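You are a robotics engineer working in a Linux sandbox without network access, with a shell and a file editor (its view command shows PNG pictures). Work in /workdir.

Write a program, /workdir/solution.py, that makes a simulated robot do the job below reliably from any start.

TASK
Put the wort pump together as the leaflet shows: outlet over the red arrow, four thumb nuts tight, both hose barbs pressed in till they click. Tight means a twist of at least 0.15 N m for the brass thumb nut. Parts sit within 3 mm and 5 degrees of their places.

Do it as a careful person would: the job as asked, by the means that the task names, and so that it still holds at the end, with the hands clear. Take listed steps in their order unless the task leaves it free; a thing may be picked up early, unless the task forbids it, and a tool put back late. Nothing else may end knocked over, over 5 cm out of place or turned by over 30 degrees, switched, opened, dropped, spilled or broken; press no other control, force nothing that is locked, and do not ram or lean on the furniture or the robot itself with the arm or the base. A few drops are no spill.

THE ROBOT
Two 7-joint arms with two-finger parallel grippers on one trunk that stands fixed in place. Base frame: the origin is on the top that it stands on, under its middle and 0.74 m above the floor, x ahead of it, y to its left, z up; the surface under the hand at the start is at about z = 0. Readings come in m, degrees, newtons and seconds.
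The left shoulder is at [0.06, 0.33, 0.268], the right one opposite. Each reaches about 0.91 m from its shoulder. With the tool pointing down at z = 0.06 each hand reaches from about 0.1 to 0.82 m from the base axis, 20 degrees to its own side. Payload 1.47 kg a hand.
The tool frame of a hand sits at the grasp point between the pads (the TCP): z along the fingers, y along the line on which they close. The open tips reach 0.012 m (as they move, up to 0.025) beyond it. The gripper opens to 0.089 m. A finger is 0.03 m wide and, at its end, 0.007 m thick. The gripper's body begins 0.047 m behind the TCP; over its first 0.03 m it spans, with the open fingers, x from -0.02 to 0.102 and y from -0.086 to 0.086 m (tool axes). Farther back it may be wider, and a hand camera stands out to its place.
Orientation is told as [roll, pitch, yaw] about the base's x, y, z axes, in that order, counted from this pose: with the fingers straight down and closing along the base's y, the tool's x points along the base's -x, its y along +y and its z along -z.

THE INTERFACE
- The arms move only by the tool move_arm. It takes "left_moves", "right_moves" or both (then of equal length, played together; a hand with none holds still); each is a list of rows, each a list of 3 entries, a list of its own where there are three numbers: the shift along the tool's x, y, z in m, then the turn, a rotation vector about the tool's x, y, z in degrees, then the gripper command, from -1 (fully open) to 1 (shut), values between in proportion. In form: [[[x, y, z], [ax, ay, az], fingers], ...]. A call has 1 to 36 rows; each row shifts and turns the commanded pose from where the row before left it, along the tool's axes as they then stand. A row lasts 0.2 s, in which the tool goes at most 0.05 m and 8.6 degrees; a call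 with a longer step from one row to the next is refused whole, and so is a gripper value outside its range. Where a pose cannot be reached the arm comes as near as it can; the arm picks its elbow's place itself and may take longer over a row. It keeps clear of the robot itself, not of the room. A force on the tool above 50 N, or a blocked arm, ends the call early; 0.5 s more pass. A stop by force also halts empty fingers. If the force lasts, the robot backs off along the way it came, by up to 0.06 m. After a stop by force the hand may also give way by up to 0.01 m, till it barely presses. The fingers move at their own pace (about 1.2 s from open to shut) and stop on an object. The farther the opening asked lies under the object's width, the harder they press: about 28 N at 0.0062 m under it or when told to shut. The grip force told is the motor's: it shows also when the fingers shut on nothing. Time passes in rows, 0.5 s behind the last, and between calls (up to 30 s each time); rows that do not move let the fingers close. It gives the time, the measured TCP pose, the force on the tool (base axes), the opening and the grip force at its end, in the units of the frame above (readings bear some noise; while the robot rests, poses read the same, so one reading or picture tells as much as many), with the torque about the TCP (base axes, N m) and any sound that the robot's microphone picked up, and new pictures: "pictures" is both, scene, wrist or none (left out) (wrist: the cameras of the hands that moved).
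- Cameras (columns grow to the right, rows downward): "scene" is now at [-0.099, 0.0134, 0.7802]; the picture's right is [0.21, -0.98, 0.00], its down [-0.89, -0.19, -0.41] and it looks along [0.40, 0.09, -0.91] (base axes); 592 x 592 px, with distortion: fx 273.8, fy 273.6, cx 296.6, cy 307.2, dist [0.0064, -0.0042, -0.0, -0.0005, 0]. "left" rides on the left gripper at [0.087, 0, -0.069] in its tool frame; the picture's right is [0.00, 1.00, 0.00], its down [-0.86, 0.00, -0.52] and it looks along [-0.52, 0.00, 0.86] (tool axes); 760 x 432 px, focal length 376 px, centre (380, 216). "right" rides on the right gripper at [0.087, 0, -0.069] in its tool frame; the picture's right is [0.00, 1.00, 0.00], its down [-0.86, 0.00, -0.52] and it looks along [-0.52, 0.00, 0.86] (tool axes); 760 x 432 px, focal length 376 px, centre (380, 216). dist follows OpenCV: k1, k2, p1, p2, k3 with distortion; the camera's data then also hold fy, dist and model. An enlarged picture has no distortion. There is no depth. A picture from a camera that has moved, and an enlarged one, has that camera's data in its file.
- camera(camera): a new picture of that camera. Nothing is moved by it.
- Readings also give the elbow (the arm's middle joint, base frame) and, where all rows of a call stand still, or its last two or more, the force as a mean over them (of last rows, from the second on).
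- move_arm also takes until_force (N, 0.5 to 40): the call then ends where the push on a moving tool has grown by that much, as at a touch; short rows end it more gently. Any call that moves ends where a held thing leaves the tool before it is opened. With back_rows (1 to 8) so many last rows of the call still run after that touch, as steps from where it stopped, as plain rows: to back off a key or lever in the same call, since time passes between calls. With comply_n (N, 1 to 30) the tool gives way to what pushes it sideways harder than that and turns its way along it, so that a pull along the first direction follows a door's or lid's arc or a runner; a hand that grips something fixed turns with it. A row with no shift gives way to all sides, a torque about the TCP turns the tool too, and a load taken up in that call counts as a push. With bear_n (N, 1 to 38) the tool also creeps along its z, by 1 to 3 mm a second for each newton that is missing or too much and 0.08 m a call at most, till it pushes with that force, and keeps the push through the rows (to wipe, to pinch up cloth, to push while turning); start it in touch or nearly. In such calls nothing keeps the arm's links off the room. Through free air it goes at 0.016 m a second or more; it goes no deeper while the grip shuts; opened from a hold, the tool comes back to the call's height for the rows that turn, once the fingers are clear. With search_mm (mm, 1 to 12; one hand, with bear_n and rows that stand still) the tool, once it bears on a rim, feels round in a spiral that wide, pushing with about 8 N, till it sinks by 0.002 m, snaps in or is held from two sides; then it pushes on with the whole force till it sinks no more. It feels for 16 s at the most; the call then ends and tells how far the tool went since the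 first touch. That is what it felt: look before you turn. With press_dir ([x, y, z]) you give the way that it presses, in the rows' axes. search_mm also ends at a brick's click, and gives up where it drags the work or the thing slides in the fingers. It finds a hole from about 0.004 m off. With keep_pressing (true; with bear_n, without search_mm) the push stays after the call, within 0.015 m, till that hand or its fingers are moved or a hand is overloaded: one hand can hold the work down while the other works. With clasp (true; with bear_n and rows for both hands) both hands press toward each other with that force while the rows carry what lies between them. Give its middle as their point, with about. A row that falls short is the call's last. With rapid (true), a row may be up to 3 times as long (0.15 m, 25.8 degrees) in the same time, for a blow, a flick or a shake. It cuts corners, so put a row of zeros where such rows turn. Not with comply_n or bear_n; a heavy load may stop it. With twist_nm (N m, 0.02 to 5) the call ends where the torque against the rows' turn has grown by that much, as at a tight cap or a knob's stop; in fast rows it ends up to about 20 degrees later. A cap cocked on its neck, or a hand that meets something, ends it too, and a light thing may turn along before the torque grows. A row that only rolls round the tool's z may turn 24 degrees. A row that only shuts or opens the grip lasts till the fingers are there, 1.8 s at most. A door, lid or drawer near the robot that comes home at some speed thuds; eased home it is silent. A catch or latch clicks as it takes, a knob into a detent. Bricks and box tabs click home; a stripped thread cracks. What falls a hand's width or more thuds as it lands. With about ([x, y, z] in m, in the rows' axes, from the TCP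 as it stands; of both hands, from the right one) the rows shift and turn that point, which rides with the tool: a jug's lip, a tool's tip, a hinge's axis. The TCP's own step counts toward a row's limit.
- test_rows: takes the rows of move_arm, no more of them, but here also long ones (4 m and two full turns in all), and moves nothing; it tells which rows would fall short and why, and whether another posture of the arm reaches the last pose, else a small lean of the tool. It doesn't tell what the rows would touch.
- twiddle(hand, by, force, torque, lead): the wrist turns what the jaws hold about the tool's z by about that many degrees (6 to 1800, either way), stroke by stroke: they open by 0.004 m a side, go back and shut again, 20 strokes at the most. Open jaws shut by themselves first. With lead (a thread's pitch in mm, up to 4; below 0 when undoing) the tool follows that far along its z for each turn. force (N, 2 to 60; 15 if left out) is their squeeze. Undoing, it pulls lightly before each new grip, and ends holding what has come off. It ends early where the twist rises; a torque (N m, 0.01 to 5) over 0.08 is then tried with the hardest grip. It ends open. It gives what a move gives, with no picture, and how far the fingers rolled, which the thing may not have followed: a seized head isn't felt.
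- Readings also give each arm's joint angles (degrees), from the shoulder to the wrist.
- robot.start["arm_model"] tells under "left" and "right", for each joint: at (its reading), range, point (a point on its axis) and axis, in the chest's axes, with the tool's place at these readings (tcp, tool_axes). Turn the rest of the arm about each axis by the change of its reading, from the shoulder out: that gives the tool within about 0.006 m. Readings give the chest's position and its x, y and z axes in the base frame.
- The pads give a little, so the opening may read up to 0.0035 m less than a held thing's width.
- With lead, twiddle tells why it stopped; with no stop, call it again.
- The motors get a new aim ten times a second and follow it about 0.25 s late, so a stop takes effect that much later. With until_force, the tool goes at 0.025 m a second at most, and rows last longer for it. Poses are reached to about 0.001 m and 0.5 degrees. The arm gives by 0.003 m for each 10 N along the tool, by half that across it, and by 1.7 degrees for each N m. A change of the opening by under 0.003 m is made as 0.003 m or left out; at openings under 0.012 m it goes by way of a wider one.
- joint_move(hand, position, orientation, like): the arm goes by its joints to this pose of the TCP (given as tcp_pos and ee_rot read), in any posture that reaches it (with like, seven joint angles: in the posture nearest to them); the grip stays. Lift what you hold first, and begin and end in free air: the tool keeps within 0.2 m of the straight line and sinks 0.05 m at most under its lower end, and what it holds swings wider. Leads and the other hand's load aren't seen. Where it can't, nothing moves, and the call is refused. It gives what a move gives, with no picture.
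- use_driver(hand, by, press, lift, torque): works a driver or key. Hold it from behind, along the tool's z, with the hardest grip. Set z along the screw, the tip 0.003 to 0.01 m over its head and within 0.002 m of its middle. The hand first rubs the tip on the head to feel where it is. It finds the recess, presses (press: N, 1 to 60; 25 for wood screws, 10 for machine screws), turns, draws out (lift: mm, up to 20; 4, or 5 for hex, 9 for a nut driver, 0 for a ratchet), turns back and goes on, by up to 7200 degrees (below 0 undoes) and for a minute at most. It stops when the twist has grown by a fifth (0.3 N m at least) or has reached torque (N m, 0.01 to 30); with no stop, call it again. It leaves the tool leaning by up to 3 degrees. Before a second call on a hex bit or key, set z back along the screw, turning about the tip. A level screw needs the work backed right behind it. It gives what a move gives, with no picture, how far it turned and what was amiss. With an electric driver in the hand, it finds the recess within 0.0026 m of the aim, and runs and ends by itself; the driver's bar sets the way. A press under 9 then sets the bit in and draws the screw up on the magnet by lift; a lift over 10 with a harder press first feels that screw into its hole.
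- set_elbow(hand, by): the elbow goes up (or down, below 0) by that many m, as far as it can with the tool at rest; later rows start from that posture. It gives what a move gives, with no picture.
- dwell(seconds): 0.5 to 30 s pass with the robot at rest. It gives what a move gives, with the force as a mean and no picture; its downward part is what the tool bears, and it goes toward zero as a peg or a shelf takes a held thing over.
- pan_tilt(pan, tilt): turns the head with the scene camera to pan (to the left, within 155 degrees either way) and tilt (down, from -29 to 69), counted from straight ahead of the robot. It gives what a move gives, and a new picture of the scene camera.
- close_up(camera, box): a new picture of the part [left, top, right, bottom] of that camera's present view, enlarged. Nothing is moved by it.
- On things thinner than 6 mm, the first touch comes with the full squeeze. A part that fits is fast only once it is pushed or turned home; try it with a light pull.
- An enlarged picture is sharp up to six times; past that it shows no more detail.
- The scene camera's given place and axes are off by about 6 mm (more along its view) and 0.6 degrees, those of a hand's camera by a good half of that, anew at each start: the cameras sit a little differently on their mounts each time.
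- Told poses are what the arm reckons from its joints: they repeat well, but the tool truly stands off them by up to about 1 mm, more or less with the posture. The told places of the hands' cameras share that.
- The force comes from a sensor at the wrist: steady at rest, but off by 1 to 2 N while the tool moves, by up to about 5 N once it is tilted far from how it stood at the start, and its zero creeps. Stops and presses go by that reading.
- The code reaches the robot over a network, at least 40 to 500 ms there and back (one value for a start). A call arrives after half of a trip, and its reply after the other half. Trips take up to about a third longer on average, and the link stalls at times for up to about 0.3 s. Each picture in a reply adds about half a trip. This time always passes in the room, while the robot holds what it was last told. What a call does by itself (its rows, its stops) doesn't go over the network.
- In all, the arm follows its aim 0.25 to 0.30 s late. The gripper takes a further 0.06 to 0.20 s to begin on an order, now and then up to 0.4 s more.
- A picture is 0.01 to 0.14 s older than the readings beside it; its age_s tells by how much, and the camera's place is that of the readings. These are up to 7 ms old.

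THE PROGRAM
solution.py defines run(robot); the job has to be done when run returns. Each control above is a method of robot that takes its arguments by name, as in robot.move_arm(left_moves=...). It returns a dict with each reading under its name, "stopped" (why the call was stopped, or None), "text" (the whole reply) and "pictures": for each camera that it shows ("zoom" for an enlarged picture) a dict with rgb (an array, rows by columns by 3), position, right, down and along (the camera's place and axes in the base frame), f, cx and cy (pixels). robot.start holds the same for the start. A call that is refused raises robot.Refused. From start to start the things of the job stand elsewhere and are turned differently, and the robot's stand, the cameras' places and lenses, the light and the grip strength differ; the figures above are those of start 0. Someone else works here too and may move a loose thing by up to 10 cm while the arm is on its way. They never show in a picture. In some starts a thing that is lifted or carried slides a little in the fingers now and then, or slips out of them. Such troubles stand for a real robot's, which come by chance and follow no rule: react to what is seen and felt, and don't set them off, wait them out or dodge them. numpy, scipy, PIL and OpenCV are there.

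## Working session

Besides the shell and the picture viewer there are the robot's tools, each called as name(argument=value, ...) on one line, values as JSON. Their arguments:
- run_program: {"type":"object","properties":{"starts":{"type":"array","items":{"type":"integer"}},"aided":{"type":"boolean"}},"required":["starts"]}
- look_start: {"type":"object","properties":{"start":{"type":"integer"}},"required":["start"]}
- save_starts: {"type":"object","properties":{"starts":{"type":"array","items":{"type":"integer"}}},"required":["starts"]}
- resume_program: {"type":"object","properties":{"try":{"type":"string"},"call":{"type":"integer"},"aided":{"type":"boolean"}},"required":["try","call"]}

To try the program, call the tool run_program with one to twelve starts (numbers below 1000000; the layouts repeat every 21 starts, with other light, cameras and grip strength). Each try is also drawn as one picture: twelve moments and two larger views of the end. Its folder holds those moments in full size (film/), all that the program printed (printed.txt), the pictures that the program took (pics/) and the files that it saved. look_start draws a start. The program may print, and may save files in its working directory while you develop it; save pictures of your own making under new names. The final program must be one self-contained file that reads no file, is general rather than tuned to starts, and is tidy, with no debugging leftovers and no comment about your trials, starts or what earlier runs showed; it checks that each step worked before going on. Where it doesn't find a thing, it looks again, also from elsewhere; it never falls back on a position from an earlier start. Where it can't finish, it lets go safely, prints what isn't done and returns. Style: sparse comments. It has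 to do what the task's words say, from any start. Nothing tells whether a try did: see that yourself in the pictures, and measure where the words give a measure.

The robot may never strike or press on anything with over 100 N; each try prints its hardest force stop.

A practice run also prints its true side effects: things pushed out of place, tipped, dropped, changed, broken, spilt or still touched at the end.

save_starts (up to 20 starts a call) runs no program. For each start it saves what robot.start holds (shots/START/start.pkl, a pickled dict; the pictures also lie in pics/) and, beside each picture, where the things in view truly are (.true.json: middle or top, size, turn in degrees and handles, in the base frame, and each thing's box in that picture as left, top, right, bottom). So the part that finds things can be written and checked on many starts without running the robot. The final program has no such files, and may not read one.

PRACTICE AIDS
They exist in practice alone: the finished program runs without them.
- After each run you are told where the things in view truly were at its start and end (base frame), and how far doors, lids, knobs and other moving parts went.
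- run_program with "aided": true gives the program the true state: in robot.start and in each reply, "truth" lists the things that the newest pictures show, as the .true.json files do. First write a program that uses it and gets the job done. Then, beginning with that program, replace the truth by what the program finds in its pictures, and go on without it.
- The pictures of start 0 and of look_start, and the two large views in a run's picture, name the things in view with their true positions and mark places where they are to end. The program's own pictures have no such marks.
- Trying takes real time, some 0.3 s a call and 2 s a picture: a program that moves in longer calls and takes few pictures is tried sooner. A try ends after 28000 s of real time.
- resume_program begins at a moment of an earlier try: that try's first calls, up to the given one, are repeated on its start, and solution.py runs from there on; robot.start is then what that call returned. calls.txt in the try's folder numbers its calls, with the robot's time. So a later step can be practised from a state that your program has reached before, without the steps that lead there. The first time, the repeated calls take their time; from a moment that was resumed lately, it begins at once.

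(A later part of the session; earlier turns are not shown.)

```bash
cd /workdir; ls; wc -l src/*.py; cat build.py; cat exp/dev.py | head -120
```

```text
build.py
exp
mont.py
o.sh
pics
runs
shots
solution.py
src
src_ctx4
start0
tr.py
   146 src/10_kin.py
   232 src/20_shapes.py
   141 src/30_space.py
   224 src/40_vision.py
   234 src/45_detect.py
   365 src/50_rig.py
   313 src/60_world.py
   285 src/70_plan.py
   145 src/80_handle.py
   400 src/90_job.py
  2485 total
"""python build.py EXP LAST SHORTS [state.pkl] -> development solution.py"""
import sys,glob,pickle,zlib,base64,re
src=''.join(open(f).read() for f in sorted(glob.glob('/workdir/src/[1-9]*.py')))
src=src.split('\ndef run(robot):')[0]
state=None
if len(sys.argv)>4:
    f=sys.argv[4]; call=int(re.search(r'call(\d+)',f).group(1)); state=base64.b64encode(zlib.compress(pickle.dumps((pickle.load(open(f,'rb')),call)))).decode(); print('resume at call',call)
out=src+open('/workdir/exp/dev.py').read()+f'\nLAST={sys.argv[2]}\nSHORTS={sys.argv[3]}\nSTATE={state!r}\n'+open(f'/workdir/exp/{sys.argv[1]}.py').read()
compile(out,'solution.py','exec'); open('/workdir/solution.py','w').write(out)

import pickle as _pk, time as _tm, traceback as _tb
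_LOG=[]; _OUT=open('out.txt','w'); _T0=_tm.time()
def dbg(*a): print(*a,file=_OUT,flush=True)
_call=Rig.call
CAP=4000
class Cap(BaseException): pass
def _logged(self,control,**kw):
    if _tm.time()-_T0>CAP: raise Cap()
    try: r=_call(self,control,**kw)
    except self.robot.Refused as e:
        dbg('   REFUSED',control,e); raise
    e=dict(control=control,kw=kw,text=r['text'],truth=r.get('truth'),state={k:v for k,v in self.state.items() if k not in('pictures','text','truth','arm_model')},mounts={h.name:h.mount.copy() for h in self.hands})
    if r.get('pictures'): e['pics']={k:{a:b for a,b in p.items() if a!='rgb'} for k,p in r['pictures'].items()}
    _LOG.append(e)
    h=kw.get('hand') or ('left' if 'left_moves' in kw else 'right' if 'right_moves' in kw else None); s=self.state
    extra=' / '.join(l for l in r['text'].split('\n') if not l.startswith(('left_','right_','chest','head pan','clock','stops so far')))
    opts={k:v for k,v in kw.items() if not k.endswith('_moves') and k not in('hand','position','orientation','like')}
    if h and control!='test_rows': dbg(f'   {len(_LOG)} {control[:5]} {h[0]} t{s["clock"]} r{_tm.time()-_T0:.0f}',s[h+'_tcp_pos'],s[h+'_ee_rot'],'F',s[h+'_wrist_force'],'w',s[h+'_width'],s[h+'_finger_force'],opts or '',extra[:260])
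    else: dbg(f'   {len(_LOG)} {control}',opts or '',extra[:200] if control=='test_rows' else '')
    return r
Rig.call=_logged
def _save(robot): _pk.dump(dict(log=_LOG,start={k:v for k,v in robot.start.items() if k!='pictures'}),open('log.pkl','wb')); dbg('real',round(_tm.time()-_T0),'cpu',round(_tm.process_time()))
import os as _os
_os.makedirs('ov',exist_ok=True)
def keep(view,shape,T,tag):
    im=view.rgb.copy()
    for u in view.outline(shape,T)[1]: im[int(round(u[1])),int(round(u[0]))]=(255,0,255)
    cv2.imwrite(f'ov/{len(_LOG):03d}_{tag}.jpg',im[...,::-1],[1,92])
    _LOG[-1].setdefault('fits',[]).append(dict(tag=tag,T=T.copy(),blockers=[(type(b).__name__,dict(b.__dict__)) for b in view.blockers]))
def tell():
    t=next((e['truth'] for e in _LOG[::-1] if e['truth']),[]); m=[x for x in t if x['name']=='pump motor']
    dbg('TRUTH',[(x['name'].split()[-1],x['centre'],x['foot_top_z'],x['yaw'],x['tilt']) for x in t if x['foot_top_z'][1]>0.06])
def snapshot(g,i):
    def enc(p): return {k:v for k,v in p.__dict__.items() if k!='shape'}
    d={k:v for k,v in g.__dict__.items() if k not in('robot','state','hands','parts','motor','board','room','steps')}
    d['parts']=[enc(p) for p in g.parts]; d['room']=[dict(s.__dict__) for s in g.room]; d['step']=i
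    d['hands']=[{k:v for k,v in h.__dict__.items() if k not in('arm','load','hold')} for h in g.hands]
    d['start']={k:_START[k] for k in('arm_model','chest position')}
    _pk.dump(d,open(f'state_{i:02d}_call{len(_LOG)+_BASE}.pkl','wb'))
_BASE=0; _START=None
def restore(robot,cls,blob):
    global _BASE,_START
    import base64,zlib
    d,_BASE=_pk.loads(zlib.decompress(base64.b64decode(blob))); _START=d.pop('start')
    g=cls.__new__(cls); g.robot,g.state=robot,robot.start; g.hands=[]
    for hd in d.pop('hands'):
        h=Hand.__new__(Hand); h.__dict__.update(hd); h.arm=Arm(_START['arm_model'][h.name],np.array(_START['chest position'])); h.load=h.hold=None; g.hands.append(h)
    g.parts=[]
    for e in d.pop('parts'):
        p=Part(e['kind'],e['T']); p.__dict__.update(e); g.parts.append(p)
    g.motor,g.board=[next(p for p in g.parts if p.kind==k) for k in('motor','board')]
    g.room=[]
    for e in d.pop('room'): s=Solid.__new__(Solid); s.__dict__.update(e); g.room.append(s)
    g.steps=leaflet_steps(); g.variety,g.random,g.stale,g.doubt=0,np.random.default_rng(0),False,0.012
    i=d.pop('step'); g.__dict__.update(d); return g,i
```

```bash
cd /workdir; cat src/90_job.py; cat exp/e7.py
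```

```text
# ---------------------------------------------------------------- the job

@dataclass
class Step:
    """A part, its seat on the motor, and the heights above that where it meets its guide and where it comes to rest."""
    kind: str
    seat_mm: tuple
    entry: float
    proud: float = 0.0
    part: Part = None
    turned: float = 0.0
    clicks: int = 0

    @property
    def rest(self):
        return frame(p=np.array(self.seat_mm) / 1000 + self.proud * UP)


def leaflet_steps():
    return [Step("housing", (0, 0, 66), 0.043), Step("shaft", (0, 0, 69), 0.012), Step("washer", (0, 0, 78), 0.039),
            Step("impeller", (0, 0, 83), 0.034), Step("washer", (0, 0, 106), 0.011), Step("seal", (0, 0, 106), 0.006),
            *(Step("sleeve", (x, y, 94), 0.037) for x, y in STUDS_MM), Step("cover", (0, 0, 112), 0.019),
            *(Step("nut", (x, y, 120), 0.011, 0.006) for x, y in STUDS_MM),
            Step("blue barb", (0, 0, 128), 0.012, 0.0015), Step("red barb", (62, 0, 104), 0.012, 0.0015)]


TRIES = 14
NUT_PITCH, NUT_TWIST = 0.001, 0.245
BARB_PUSHES = (24, 33)
SHAFT_LEAN = 0.0012


class Job(Handler):
    def __init__(self, robot):
        super().__init__(robot)
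        self.steps = leaflet_steps()

    def persist(self, action, *arguments):
        """Try an action till it works, choosing the arms' ways more freely each time."""
        for tried in range(TRIES):
            self.variety = min(0.04 * tried, 0.3)
            try:
                return action(*arguments)
            except Exception as why:
                dbg("SETBACK", why, "" if isinstance(why, Setback) else _tb.format_exc())
                if tried == TRIES - 1:
                    raise
                print(f"Trying again: {why}.")

    def do(self, step):
        self.dead_ends, step.clicks = [], self.clicks
        self.persist(self.advance, step)

    def advance(self, step):
        if self.stale:
            self.resurvey()
        if step.part is None:
            self.mount(step)
        if step.turned < 500:
            self.confirm(step)
        if step.kind == "nut":
            self.tighten(step)
        elif step.proud:
            self.press_home(step)

    # ---- bringing a part to its seat

    def mount(self, step):
        hand = self.holder(step)
        if not hand and step.kind == "cover":
            self.straighten_shaft()
        hand = hand or self.fetch(step.kind, step.rest)
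        try:
            self.insert(hand, step)
            self.deliver(step, self.let_go(hand, self.motor.T @ step.rest))
        except Setback:
            near = self.astray.get(step.kind, (np.zeros(3),))[0]
            if not hand.load and np.linalg.norm((near - (self.motor.T @ step.rest)[:3, 3])[:2]) < 0.02:
                self.deliver(step, Part(step.kind, self.motor.T @ step.rest))
            raise

    def deliver(self, step, part):
        step.part, part.seat = part, step.rest
        self.parts.append(part)

    def holder(self, step):
        """The hand that holds a part which it can seat, if there is one. Any other load is put aside."""
        for hand in [hand for hand in self.hands if hand.load]:
            self.check_load(hand)
            if (hand.load.kind == step.kind and hand.hold.failures < 2
                    and self.ways_to_seat(hand, step.kind, hand.hold, step.rest)):
                return hand
            self.put_aside(hand)
        return None

    def fetch(self, kind, seat):
        """Get a part of this kind into a hand that can seat it."""
        for _ in range(5):
            self.search(kind)
            parts, known = self.loose(kind)[:self.wanted(kind)], {}
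            parts = [part for part in parts if part.bottom > 0.05 and self.variety < 0.25] or parts
            plans = [(way, part, None) for part in parts for way in [self.direct_plan(part, seat, known)] if way]
            for part in parts:
                plan = None if plans else self.relay_plan(part, seat, known)
                plans += [(plan[0], part, plan[1])] if plan else []
            if not plans:
                self.make_room(parts)
                continue
            way, part, layover = max(plans, key=lambda plan: plan[0].merit)
            dbg("plan", kind, part.middle.round(3), round(part.tilt), way.hand.name, "lean", round(way.hold.lean), "merit", round(way.merit, 2), layover is not None)
            if not way.hand.calibrated:
                self.calibrate(way.hand)
                continue
            self.take(part, way)
            if layover is None:
                return way.hand
            self.set_down(way.hand, [layover])
        raise Setback(f"the {kind} could not be brought to the pump")

    def make_room(self, parts):
        """Where there is no way to take any of these parts: make sure how they lie, else move a neighbour aside."""
        for part in parts:
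            if not part.located:
                part.doubtful = True
                return
        for part in parts:
            neighbour, way = self.clearing_plan(part) or (None, None)
            if way and not way.hand.calibrated:
                return self.calibrate(way.hand)
            if way:
                self.take(neighbour, way)
                return self.put_aside(way.hand)
            part.doubtful = True
        raise Setback(f"no way to take the {parts[0].kind}")

    def hover(self, hand, step):
        """Bring the held part over its seat, and measure how it is held."""
        for _ in range(3):
            ways = self.ways_to_seat(hand, step.kind, hand.hold, step.rest)
            if not ways:
                break
            self.travel(hand, ways[0].postures[0], ways[0].postures[1:])
            if not self.measure_load(hand):
                return ways[0]
        hand.hold.failures += 1
        raise Setback(f"no way to seat the {step.kind} as it is held")

    def insert(self, hand, step):
        way, entry = self.hover(hand, step), step.entry - step.proud
        height = hand.aim[2, 3]
        try:
            if not self.pump_in_view(hand):
                self.glide(hand, shifted(way.tool, (entry + 0.012 - way.drop) * UP), 0.005)
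            if self.pump_in_view(hand):
                self.sight_pump(hand)
            place = self.motor.T @ step.rest
            if step.kind in ("washer", "impeller"):
                place = shifted(place, self.shaft_lean(hand))
            tool = nearest_turn(step.kind, place, hand.hold, self.pose(hand))
            self.glide(hand, shifted(tool, (entry + 0.004) * UP), 0.005)
            self.lower(hand, tool, way.drop, entry)
        except Setback:
            self.withdraw(hand, height)
            raise

    def shaft_in(self, view):
        """How well the tip of the shaft shows in a view, and how far it stands off the pump's axis."""
        shaft = next(part for part in self.fitted if part.kind == "shaft")
        view = view.behind(self.around(shaft))
        match, T = align(view, shaft.shape, shaft.T, 0.003)
        share, T = fit(view, shaft.shape, T, (0.002, 0.002, 0, 0, 0, 0), reach=0.0008)
        dbg("shaft", round(match, 2), round(share, 2), ((T - shaft.T)[:3, 3] * 1000).round(2))
        keep(view, shaft.shape, T, "shaft")
        return share > 0.4, (T - shaft.T)[:3, 3] * (share > 0.4)

    def shaft_lean(self, hand):
        view = self.look(hand, apply(self.motor.T, (0, 0, 0.11)), 0.04)
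        return self.shaft_in(view.behind(self.load_solids(hand, 0.001)))[1]

    def straighten_shaft(self):
        """The cover's socket only finds a shaft that stands about straight, so nip its tip if it leans."""
        for _ in range(2):
            hand = self.face_pump(self.motor)
            self.sight_pump(hand)
            lean = self.shaft_lean(hand)
            if np.linalg.norm(lean) < SHAFT_LEAN:
                return
            way = self.nipping_plan(lean)
            with self.down_at(way, NIP_OPEN) as tool:
                self.glide(way.hand, tool, 0.004, touch=0.002)
                self.line(way.hand, opening=0)

    def lower(self, hand, tool, drop, entry):
        """Bring the part down to within drop of its seat, feeling for the way wherever it catches."""
        kind, goal = hand.load.kind, shifted(tool, (drop - 0.001 if drop else -0.002) * UP)
        enough, misses, before = min(0.0024, entry - drop - 0.0006), 0, np.inf

        def gap():
            self.check_load(hand)
            dbg("lowered", kind, ((self.pose(hand) - tool)[:3, 3] * 1000).round(1), "drop", round(drop, 4))
            return self.pose(hand)[2, 3] - tool[2, 3] - drop

        while misses < 3:
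            self.line(hand, goal, step=0.003, until_force=6)
            left = gap()
            if left > max(enough, before - 0.001):
                self.line(hand, bear_n=6 if "barb" in kind else 9, search_mm=3, press_dir=(-tool[2, :3]).tolist())
                before, left = left, gap()
                goal[:2, 3] = self.pose(hand)[:2, 3]
                if left > max(enough, before - 0.0015):
                    misses, goal[:2, 3] = misses + 1, tool[:2, 3] + self.random.normal(0, 0.0005, 2)
                    self.line(hand, shifted(hand.aim, 0.003 * UP))
                    self.line(hand, frame(goal[:3, :3], (*goal[:2, 3], hand.aim[2, 3])), step=0.001, until_force=6)
                elif drop and left < -0.002:
                    self.line(hand, goal, step=0.003)
            if left < enough:
                return
            before = left
        raise Setback(f"the {kind} does not go down to its seat")

    def withdraw(self, hand, height):
        """Lift the part off the pump again; where it sticks, leave it there to be taken anew."""
        if not hand.load:
            self.line(hand, opening=self.width(hand) + SEAT_PLAY)
        stopped = self.line(hand, shifted(hand.aim, (height - hand.aim[2, 3]) * UP), step=0.005, until_force=12)["stopped"]
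        self.check_load(hand)
        if hand.load:
            hand.hold.failures += not self.stale
        if hand.load and stopped:
            self.parts.append(self.let_go(hand, self.pose(hand) @ hand.hold.T))
            self.parts[-1].doubtful = True

    def face_pump(self, part, anew=False):
        """A hand whose camera looks at the pump, and at this part of it."""
        hand = min(self.hands, key=lambda hand: np.linalg.norm(hand.aim[:3, 3] - part.middle))
        if not anew and hand.calibrated and self.pump_in_view(hand) and hand.aim[2, 3] < 0.3:
            return hand
        hand = self.face(apply(self.motor.T, (0, 0, 0.11)), 0.17, (10, 25), part.halo())
        if not hand:
            raise Setback("no camera can look at the pump")
        return hand

    def shows_seated(self, hand, step):
        part = step.part
        view = self.look(hand, apply(self.motor.T, (0, 0, 0.11)), 0.14)
        try:
            self.move_motor(self.match_pump(view, self.doubt))
        except Setback:
            return False
        if part.kind == "impeller":
            orange = colour_masks(view)["orange"][0][silhouette(view, part.solids())]
            return orange.any() and orange.mean() > 0.25 and self.shaft_in(view)[0]
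        view = view.behind(self.around(part))
        heights = np.arange(0, step.entry + 0.004, 0.002)
        matches = [align(view, part.shape, shifted(part.T, z * UP), 0)[0] for z in heights]
        dbg("confirm", step.kind, np.round(matches, 2).tolist())
        keep(view, part.shape, part.T, "confirm")
        return max(matches) > 0.4 and np.argmax(matches) < 2

    def confirm(self, step):
        """Make sure by pictures that the part is on its seat. If it is not, it counts as loose again."""
        part = step.part
        if not any(self.shows_seated(self.face_pump(part, anew), step) for anew in (False, True)):
            found, seat = self.locate(part), self.motor.T @ step.rest
            off = apply(inverse(seat), part.middle) - part.shape.middle
            askew = angle_between(part.T, seat) if part.shape.symmetry == 360 else part.tilt
            if not found or np.hypot(*off[:2]) > 0.003 or not -0.002 - step.proud < off[2] < 0.0025 or askew > 5:
                step.part = part.seat = None
                if not found:
                    self.miss(part)
                raise Setback(f"the {step.kind} is not on its seat")
            part.T = seat
        self.stale = False

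    # ---- fastening

    @contextmanager
    def down_at(self, way, opening):
        """Go to just above the way's end, give that end as the hand reckons it from there, and leave it afterwards."""
        hand, end = way.hand, apply(inverse(self.motor.T), way.tool[:3, 3])
        if not hand.calibrated:
            self.calibrate(hand)
        self.line(hand, opening=opening)
        self.travel(hand, way.postures[0], way.postures[1:])
        self.sight_pump(hand)
        tool = frame(way.tool[:3, :3], apply(self.motor.T, end))
        self.line(hand, shifted(tool, 0.025 * UP))
        try:
            yield tool
        finally:
            self.line(hand, opening=opening)
            self.rise(hand)

    def seated(self, step):
        step.proud = 0.0
        step.part.seat = step.rest
        self.move_motor(self.motor.T)

    def tighten(self, step):
        way, span = self.screwing_plan(step.part)
        dbg("screw", way.hand.name, span, round(way.merit, 2), way.postures[1].round(), way.postures[-1].round())
        with self.down_at(way, NUT_OPEN) as tool:
            self.glide(way.hand, tool, 0.004)
            self.screw(way.hand, step, span)
        self.seated(step)

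    def roll(self, hand, by, pace, **options):
        """Turn the held nut, following its thread."""
        count, lead = int(np.ceil(by / pace)), 1.3 * NUT_PITCH / 360
        rows = [[[0, 0, lead * by / count], [0, 0, by / count], 1]] * count
        return self.play(hand, rows, hand.aim @ frame(yawed(by), (0, 0, lead * by)), **options)

    def can_roll(self, hand, by):
        rows = [[[0, 0, 0], [0, 0, 24], grip_for(hand.opening)]] * int(by // 24)
        return "fall short" not in self.call("test_rows", **{hand.name + "_moves": rows})["text"]

    def regrip(self, hand, home, rolled):
        """Open, roll back to the start of the stroke, and shut again."""
        back, count = (inverse(hand.aim) @ home)[:3, 3], int(abs(rolled) // 24.01) + 1
        still, opened = [0, 0, 0], grip_for(NUT_OPEN)
        rows = [[(yawed(rolled * i / count) @ back / count).tolist(), [0, 0, -rolled / count], opened]
                for i in range(count)]
        self.play(hand, [[still, still, opened], *rows, [still, still, 1]], home)

    def screw(self, hand, step, span):
        """Turn the nut stroke by stroke: fast till it is nearly down, slowly till it is snug, then bit by bit."""
        while span > 48 and not self.can_roll(hand, span):
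            span -= 48
        home, thread = hand.aim, 360 * step.proud / NUT_PITCH
        rolled, snug, nudges, at_rest = 0.0, False, 0, [self.read(hand, "wrist_torque")[2]]
        self.line(hand, opening=0)
        while step.turned < thread + 800:
            if rolled > span - 6:
                self.regrip(hand, home, rolled)
                rolled = 0.0
                at_rest.append(self.read(hand, "wrist_torque")[2])
            if not self.holds(hand, GRIPS["nut"][0]):
                raise Setback("the jaws did not close on the nut")
            free = thread - 100 - step.turned
            if snug:
                self.roll(hand, 6, 6)
            else:
                by, pace = (min(span - rolled, free), 24) if free > 12 else (span - rolled, 8)
                snug = bool(self.roll(hand, by, pace, twist_nm=0.12)["stopped"])
            now = wrap(heading((inverse(home) @ hand.aim)[:3, 0]) - span / 2) + span / 2
            step.turned, rolled = step.turned + now - rolled, min(now, span)
            twist = self.read(hand, "wrist_torque")[2] - np.median(at_rest)
            dbg("stroke", round(step.turned), snug, self.read(hand, "wrist_force"), round(twist, 2))
            if SHORT: return
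            nudges = (nudges + 1) * snug
            if twist > NUT_TWIST and step.turned < thread - 500:
                raise Setback("the nut sticks before it is down")
            if twist > NUT_TWIST:
                return
            snug = snug and (nudges < 8 or twist > 0.08)
        raise Setback("the nut turns without getting tight")

    def press_home(self, step):
        """Push the barb in with the shut fingers till it clicks."""
        way = self.pressing_plan(step.part)
        hand = way.hand
        with self.down_at(way, 0) as tool:
            self.line(hand, shifted(tool, 0.012 * UP))
            if not self.line(hand, shifted(tool, -0.012 * UP), step=0.003, until_force=4)["stopped"]:
                raise Setback(f"the {step.kind} is not there to be pressed")
            for force in BARB_PUSHES:
                self.play(hand, [[[0, 0, 0], [0, 0, 0], 1]] * 6, hand.aim, bear_n=force)
                dbg("press", force, ((self.pose(hand) - tool)[:3, 3] * 1000).round(1), self.clicks - step.clicks)
                if self.clicks > step.clicks:
                    break
            else:
                raise Setback(f"the {step.kind} did not click")
        self.line(hand, opening=NUT_OPEN)
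        self.seated(step)

    def stand_down(self):
        for hand in self.hands:
            if hand.load:
                self.put_aside(hand)
            self.park(hand)


def run(robot):
    job = Job(robot)
    undone = list(job.steps)
    try:
        job.persist(job.survey)
        while undone:
            job.do(undone[0])
            undone.pop(0)
    except Exception as why:
        print(f"Giving up: {why}. Not done: {', '.join(step.kind for step in undone)}.")
    try:
        job.persist(job.stand_down)
    except Exception as why:
        print(f"The arms could not be put away: {why}.")
    if not undone:
        print("The pump is assembled.")
SHORT=False; TRIES=9
_seated=Job.seated
Job.seated=lambda self,step: None if SHORT else _seated(self,step)
def run(robot):
    global _START,SHORT
    i=-1
    try:
        if STATE: g,first=restore(robot,Job,STATE)
        else:
            _START=robot.start; g=Job(robot); g.persist(g.survey); first=0
            dbg([(p.kind,p.middle.round(3).tolist(),round(p.score,2)) for p in g.parts])
        for i,s in list(enumerate(g.steps))[first:LAST]:
            SHORT=i in SHORTS
            snapshot(g,i); dbg('=== step',i,s.kind,'real',round(_tm.time()-_T0)); g.do(s); tell()
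        snapshot(g,LAST); g.stand_down()
    except (Exception,Cap): dbg(_tb.format_exc()); print('ERR at',i)
    try: dbg('mounts',[(h.mount[:3,3]*1000).round(2) for h in g.hands])
    except Exception: pass
    _save(robot)
```

```bash
cd /workdir; cat src/50_rig.py
```

```text
# ---------------------------------------------------------------- the robot

SWIVELS = (0, -35, 35)
CARRY_STEP, CARRY_TURN = 0.025, 7.0


class Setback(Exception):
    """A step did not work; it may be tried again."""


def grip_for(opening):
    return float(np.interp(opening, (0, 0.0079, 0.022, 0.0446, 0.067, FULL_OPEN), (1, 0.8, 0.5, 0, -0.5, -1)))


class Hand:
    def __init__(self, name, start):
        self.name = name
        self.arm = Arm(start["arm_model"][name], np.array(start["chest position"]))
        self.focal = start["pictures"][name]["f"]
        self.picture_size = np.array(start["pictures"][name]["rgb"].shape[1::-1])
        self.aim = None
        self.opening = FULL_OPEN
        self.mount = np.eye(4)
        self.calibrated = False
        self.load = None
        self.hold = None


class Rig:
    """Motion and cameras, with the obstacles that are known so far."""

    def __init__(self, robot):
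        self.robot, self.state = robot, robot.start
        self.hands = [Hand(name, robot.start) for name in HANDS]
        for hand in self.hands:
            hand.aim = self.pose(hand)
        self.room, self.parts, self.clutter = [], [], 0.15
        self.fallen, self.astray = set(), {}
        self.head_mount = np.eye(4)
        self.dead_ends, self.clicks = [], 0
        self.variety, self.random = 0.0, np.random.default_rng(0)

    def call(self, control, **arguments):
        reply = getattr(self.robot, control)(**arguments)
        if "left_tcp_pos" in reply:
            self.state = reply
            self.clicks += "snap" in reply["text"] or "click" in reply["text"]
        return reply

    def read(self, hand, what):
        return np.array(self.state[f"{hand.name}_{what}"], float)

    def pose(self, hand):
        R = Rotation.from_euler("xyz", self.read(hand, "ee_rot"), degrees=True).as_matrix()
        return frame(R @ FINGERS_DOWN, self.read(hand, "tcp_pos"))

    def joints(self, hand):
        return self.read(hand, "joint angles")

    def width(self, hand):
        return float(self.read(hand, "width"))

    def other(self, hand):
        return self.hands[hand is self.hands[0]]

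    def solids(self, exact=None):
        """All obstacles, with a margin beside the loose parts except the one named exact."""
        solids = self.room + CAMERA_MAST
        for part in self.parts:
            margin = 0.002 * (part.seat is None and part is not exact)
            solids += [solid.at(shifted(part.T, -margin * UP), margin) for solid in part.shape.solids]
        return solids

    @contextmanager
    def without(self, part):
        parts, self.parts = self.parts, [other for other in self.parts if other is not part]
        try:
            yield
        finally:
            self.parts = parts

    def count(self, kind):
        return sum(part.kind == kind for part in self.parts)

    def miss(self, part):
        """Note that a part is not where it was, and has to be looked for near there."""
        self.parts = [other for other in self.parts if other is not part]
        if self.count(part.kind) < COUNTS[part.kind]:
            self.fallen.add(part.kind)
            self.astray[part.kind] = part.middle, self.count(part.kind) + 1

    def balls(self, hand):
        """The hand as it is now, with what it holds."""
        balls = hand_balls(max(self.width(hand), hand.opening))
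        if hand.load:
            shape = hand.load.shape
            middle = apply(hand.hold.T, shape.middle)
            balls = np.vstack([balls, [*middle, np.hypot(1.6 * shape.radius, shape.height / 2)]])
        return balls

    def body(self, hand, q=None):
        return arm_balls(hand.arm, self.joints(hand)[None] if q is None else q, self.balls(hand))

    # ---- moves

    def play(self, hand, rows, goal, **options):
        """Run rows that lead to the goal frame."""
        reply = self.call("move_arm", **{hand.name + "_moves": rows}, **options)
        now = self.pose(hand)
        lost = np.linalg.norm(now[:3, 3] - goal[:3, 3]) > 0.0025 or angle_between(now, goal) > 1.2
        hand.aim = now if reply["stopped"] or lost or "bear_n" in options else goal
        return reply

    def line(self, hand, goal=None, opening=None, step=0.035, **options):
        """Move the tool straight to the goal frame."""
        goal = hand.aim if goal is None else goal
        hand.opening = hand.opening if opening is None else min(opening, FULL_OPEN)
        shift = goal[:3, 3] - hand.aim[:3, 3]
        spin = Rotation.from_matrix(goal[:3, :3] @ hand.aim[:3, :3].T).as_rotvec()
        count = int(np.clip(np.ceil(max(np.linalg.norm(shift) / step, np.degrees(np.linalg.norm(spin)) / 7)), 1, 36))
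        rows = []
        for i in range(count):
            R = Rotation.from_rotvec(spin * i / count).as_matrix() @ hand.aim[:3, :3]
            rows.append([(R.T @ shift / count).tolist(), np.degrees(R.T @ spin / count).tolist(), grip_for(hand.opening)])
        return self.play(hand, rows, goal, **options)

    def glide(self, hand, goal, step, touch=0.0):
        """A move in which nothing should be touched, unless within that much of the goal."""
        stopped = self.line(hand, goal, step=step, until_force=7)["stopped"]
        self.check_load(hand)
        if np.linalg.norm(self.pose(hand)[:3, 3] - goal[:3, 3]) > (touch if stopped else 0.004):
            self.dead_ends.append(goal)
            raise Setback(f"the {hand.name} hand did not get where it should")

    def rise(self, hand):
        self.line(hand, shifted(hand.aim, 0.04 * UP), step=0.01)
        self.line(hand, shifted(hand.aim, 0.03 * UP))

    def holds(self, hand, width):
        return width - 0.0048 < self.width(hand) < width + 0.0018 and self.read(hand, "finger_force") > 8

    def check_load(self, hand):
        """Make sure that the hand still holds its part."""
        if hand.load and not self.holds(hand, hand.hold.width):
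            self.call("dwell", seconds=0.5)
            if not self.holds(hand, hand.hold.width):
                part, hand.load.T = hand.load, self.pose(hand) @ hand.hold.T
                hand.load = hand.hold = None
                self.miss(part)
                raise Setback(f"the {part.kind} has left the {hand.name} hand")

    def gaps(self, hand):
        """A function that gives the least gap around the whole arm for each posture."""
        balls, solids = self.balls(hand), self.solids() + [TABLE.at(frame(p=self.clutter * UP))]
        other = self.body(self.other(hand))
        return lambda q: np.minimum(*arm_gaps(hand.arm, q, balls, solids, other))

    def swing(self, hand, q, splits=2):
        start = self.joints(hand)
        T = hand.arm.forward(q)[2][0]
        angles = Rotation.from_matrix(T[:3, :3] @ FINGERS_DOWN).as_euler("xyz", degrees=True)
        try:
            reply = self.call("joint_move", hand=hand.name, position=T[:3, 3].tolist(),
                              orientation=angles.tolist(), like=q.tolist())
        except self.robot.Refused as why:
            if not splits:
                self.dead_ends.append(T)
                raise Setback(f"the {hand.name} arm refused a move: {why}")
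            self.swing(hand, (start + q) / 2, splits - 1)
            return self.swing(hand, q, splits - 1)
        hand.aim = self.pose(hand) if reply["stopped"] else T
        self.check_load(hand)
        if reply["stopped"]:
            raise Setback(f"the {hand.name} arm stopped: {reply['stopped']}")

    def carry(self, hand, q):
        """Take a load gently along the way of a joint move, by rows, where the arm can keep to that way."""
        arm, start = hand.arm, self.joints(hand)
        shares = np.linspace(0, 1, 40)
        tools = arm.forward(start + shares[:, None] * (q - start))[2]
        along = np.cumsum([0] + [max(np.linalg.norm((B - A)[:3, 3]) / CARRY_STEP, angle_between(A, B) / CARRY_TURN)
                                 for A, B in zip(tools, tools[1:])])
        shares = np.interp(np.linspace(0, along[-1], int(along[-1]) + 2), along, shares)[1:]
        planned = start + shares[:, None] * (q - start)
        tools, postures, rows = arm.forward(planned)[2], [start[None]], []
        for before, tool in zip([hand.aim, *tools], tools):
            posture, reached = arm.solve(tool[None], postures[-1])
            move = inverse(before) @ tool
            if not reached[0] or angle_between(before, tool) > 8.5:
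                return
            postures.append(posture)
            rows.append([move[:3, 3].tolist(), Rotation.from_matrix(move[:3, :3]).as_rotvec(degrees=True).tolist(), 1])
        gaps = self.gaps(hand)
        if len(rows) <= 36 and (gaps(np.vstack(postures[1:])) > np.minimum(gaps(planned), 0.025) - 0.006).all():
            stopped = self.play(hand, rows, tools[-1])["stopped"]
            self.check_load(hand)
            if stopped:
                raise Setback(f"the {hand.name} arm stopped: {stopped}")

    def travel(self, hand, q, then=()):
        """Go to a posture by way of free air, with the other arm out of the way of it and of those after it."""
        postures = [*np.linspace(self.joints(hand), q, 6)[1:], *then]
        self.make_way(hand, postures, 0.09)
        route = self.route(hand, q, (0.025,))
        if route is None:
            self.make_way(hand, postures, 0.3)
        self.follow(hand, q, route)

    def route(self, hand, q, rooms):
        routes = (find_route(hand.arm, self.joints(hand), q, self.gaps(hand), room) for room in rooms)
        return next((route for route in routes if route), None)

    def follow(self, hand, q, route=None):
        if np.abs(q - self.joints(hand)).max() < 1:
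            return
        route = route or self.route(hand, q, (0.025, 0.015, 0.008))
        if route is None:
            self.dead_ends.append(hand.arm.forward(q)[2][0])
            raise Setback(f"no free way for the {hand.name} arm")
        for stop in route:
            start = self.joints(hand)
            change = np.abs(stop - start)
            pieces = change.max() // 50 if hand.load else change[:6].max() // 70
            for posture in np.linspace(start, stop, int(pieces) + 2)[1:]:
                if hand.load:
                    self.carry(hand, posture)
                if not hand.load or np.abs(posture - self.joints(hand)).max() > 5 or self.off(hand, posture):
                    self.swing(hand, posture)

    def off(self, hand, q):
        tool = hand.arm.forward(q)[2][0]
        return np.linalg.norm((tool - hand.aim)[:3, 3]) > 0.002 or angle_between(tool, hand.aim) > 1

    def rests(self, hand):
        """Folded postures high above the bench, turned to various sides, that keep clear of the room."""
        q = np.array([(hand.arm.sense * turned, -45, 0, 115, 0, 110, 0) for turned in range(-120, 121, 15)], float)
        q[:, 6] = np.clip(self.joints(hand)[6], -120, 120)
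        centres, radii = self.body(hand, q)
        return q[gap_to_solids(centres[:, 6:], radii[6:], self.room + CAMERA_MAST) > 0.035]

    def park(self, hand):
        rests = self.rests(hand)
        self.follow(hand, rests[np.argmin(np.abs(rests[:, 0]))])

    def make_way(self, hand, postures, room):
        """Turn the idle arm away, if it leaves less than this room around these postures of the working one."""
        idle = self.other(hand)
        centres, radii = self.body(hand, np.array(postures))
        options = np.vstack([self.joints(idle), self.rests(idle)])
        bodies, other_radii = self.body(idle, options)
        gaps = np.array([gap_between(centres, radii, b[None, 5:], other_radii[5:]).min() for b in bodies])
        if gaps[0] > min(room, gaps.max() - 0.005):
            return
        present = gap_between(bodies, other_radii, *self.body(hand))
        merit = np.minimum(gaps, room + 0.03) - 1e-4 * np.abs(options[:, 0]) - (present < 0.02)
        self.follow(idle, options[1 + np.argmax(merit[1:])])

    def leeway(self, hand, q, balls, solids):
        """For each posture the room around the links, that around the hand, and the degrees left to the joints."""
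        centres, radii = self.body(self.other(hand))
        column = centres[:, :5], radii[:5] + (0, 0, 0, 0.005, 0.025)
        slack = np.c_[q - hand.arm.low, hand.arm.high - q, q[:, 3] - 18].min(1)
        return (*arm_gaps(hand.arm, q, balls, solids, column), slack)

    def reach(self, hand, tools, balls, rise=0.0, back=0.0, exact=None):
        """For each tool frame, the merit of the best way to it, and the postures at that way's start and end.

        The way comes along the tool for the length back, and then straight down by rise."""
        tools, arm = np.asarray(tools), hand.arm
        merits, ways = np.full(len(tools), -np.inf), np.zeros((len(tools), 2, 7))
        solids = self.solids(exact) + [TABLE]
        above = frame(p=UP * rise) @ tools
        behind = above @ frame(p=(0, 0, -back))
        free = np.linalg.norm(tools[:, :2, 3] - arm.base[:2], axis=1) < 1.0
        for stage in (tools, above, (above + behind) / 2):
            free &= gap_to_solids(placed_balls(stage, balls), balls[:, 3], solids) > 0
        index, upper = arm.postures(behind[free], SWIVELS) if free.any() else ([], None)
        if not len(index):
            return merits, ways
        index = np.flatnonzero(free)[index]
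        lower, reached = arm.solve(tools[index], upper)
        links, fingers, slack = np.min([self.leeway(hand, q, balls, solids) for q in (upper, lower)], 0)
        merit = (10 * np.minimum(links, 0.04) + 30 * np.minimum(fingers, 0.008) + 0.012 * np.minimum(slack, 20)
                 - 0.002 * np.abs(upper[:, 2]) - 0.0006 * np.abs(upper - self.joints(hand)).max(1)
                 + self.variety * self.random.uniform(-1, 1, len(upper)))
        for end in self.dead_ends:
            merit -= [0.4 * any(np.linalg.norm((T - end)[:3, 3]) < 0.035 and angle_between(T, end) < 20
                                for T in (tools[k], behind[k])) for k in index]
        for k in np.flatnonzero(reached & (links > 0.006) & (fingers > -0.0003) & (slack > 4)):
            if merit[k] > merits[index[k]]:
                merits[index[k]], ways[index[k]] = merit[k], (upper[k], lower[k])
        return merits, ways

    # ---- cameras

    def blockers(self, hand=None):
        """What may stand between the bench and a hand's camera, or the head's."""
        things = self.room + CAMERA_MAST[:-1]
        for each in self.hands:
            centres, radii = self.body(each)
            count = 6 if each is hand else len(radii)
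            things.append(Balls(centres[0, :count], radii[:count]))
        if hand:
            things += finger_solids(self.pose(hand), self.width(hand))
        return things

    def viewpoints(self, hand, target, distance, leans, points):
        """Ways to aim a hand's camera at a target, the better the more of the points show: merits, postures, tools."""
        tools = np.array([frame(R, target - R @ (CAMERA_AT + distance * CAMERA_LOOK))
                          for lean in leans for R in (tool_axes(yaw, lean) for yaw in range(0, 360, 15))])
        merits, ways = self.reach(hand, tools, self.balls(hand) + (0, 0, 0, 0.012))
        blockers = self.room + CAMERA_MAST[:-1] + [solid for part in self.parts for solid in part.solids()]
        blockers += [Balls(centres[0, :5], radii[:5]) for centres, radii in map(self.body, self.hands)]
        shown = np.array([np.isfinite(merit) and 1 - hidden(blockers, apply(tool, CAMERA_AT), points).mean()
                          for merit, tool in zip(merits, tools)], float)
        good = shown > 0.5 * shown.max()
        return (merits + 2 * shown)[good], ways[good, 0], tools[good]

    def views_around(self, hand, target, span, viewpoints, count):
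        """Enlarged pictures of a target from those of the viewpoints that lie far apart."""
        merits, postures, tools = viewpoints
        sights = tools[:, :3, :3] @ CAMERA_LOOK
        apart = (np.array([[angle_between(A, B) for A in tools] for B in tools]) / 2
                 + np.degrees(np.arccos(np.clip(sights @ sights.T, -1, 1))))
        chosen, views = [int(np.argmax(merits))], []
        while len(chosen) < min(count, len(tools)):
            nearest = apart[chosen].min(0)
            chosen.append(int(np.argmax(np.where(nearest > 1, nearest + 100 * merits, -np.inf))))
        for k in sorted(chosen, key=lambda k: postures[k, 6]):
            self.travel(hand, postures[k])
            views.append(self.look(hand, target, span))
        return views

    def look(self, hand, at=None, span=None):
        """A picture from a hand's camera, enlarged to show about span metres around a point if one is given."""
        if at is None:
            picture = self.call("camera", camera=hand.name)["pictures"][hand.name]
            return View(picture, hand.mount, self.blockers(hand))
        size, across = hand.picture_size, np.array([0, 1.0, 0])
        camera = frame(np.c_[across, np.cross(CAMERA_LOOK, across), CAMERA_LOOK], CAMERA_AT)
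        x, y, z = apply(inverse(self.pose(hand) @ camera @ hand.mount), at)
        z = max(z, 0.03)
        half = size / 2 / np.clip(size[1] * z / hand.focal / span, 1, 6)
        middle = np.clip(size / 2 + hand.focal * np.array([x, y]) / z, half, size - half)
        crop = [int(round(v)) for v in (*(middle - half), *(middle + half))]
        return View(self.call("close_up", camera=hand.name, box=crop)["pictures"]["zoom"], hand.mount,
                    self.blockers(hand))

    def look_from_head(self, whole, at, span):
        half = min(whole.size[0] / 2, span / 2 * whole.scale(at))
        middle = np.clip(whole.project(at), half, whole.size - half)
        crop = [int(round(v)) for v in (*(middle - half), *(middle + half))]
        return View(self.call("close_up", camera="scene", box=crop)["pictures"]["zoom"], self.head_mount,
                    self.blockers())

    def map_room(self, view, doubt):
        self.bench = find_bench(view)
        self.leaflet = find_leaflet(view, self.bench)
        depth, half = BENCH[0], BENCH[1] / 2
        wall = box((0, -3, -1), (1, 3, 2), 0.018 + doubt)
        beside = [box((-depth, s * (half + 0.35) - 0.3, -1), (0, s * (half + 0.35) + 0.3, 0.24)) for s in (1, -1)]
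        sheet = box((0, -LEAFLET_WIDTH / 2, -0.01), (0.1, LEAFLET_WIDTH / 2, LEAFLET_SLANT), 0.009 + doubt)
        self.room = [s.at(self.bench) for s in [wall] + beside] + [sheet.at(self.leaflet)]
```

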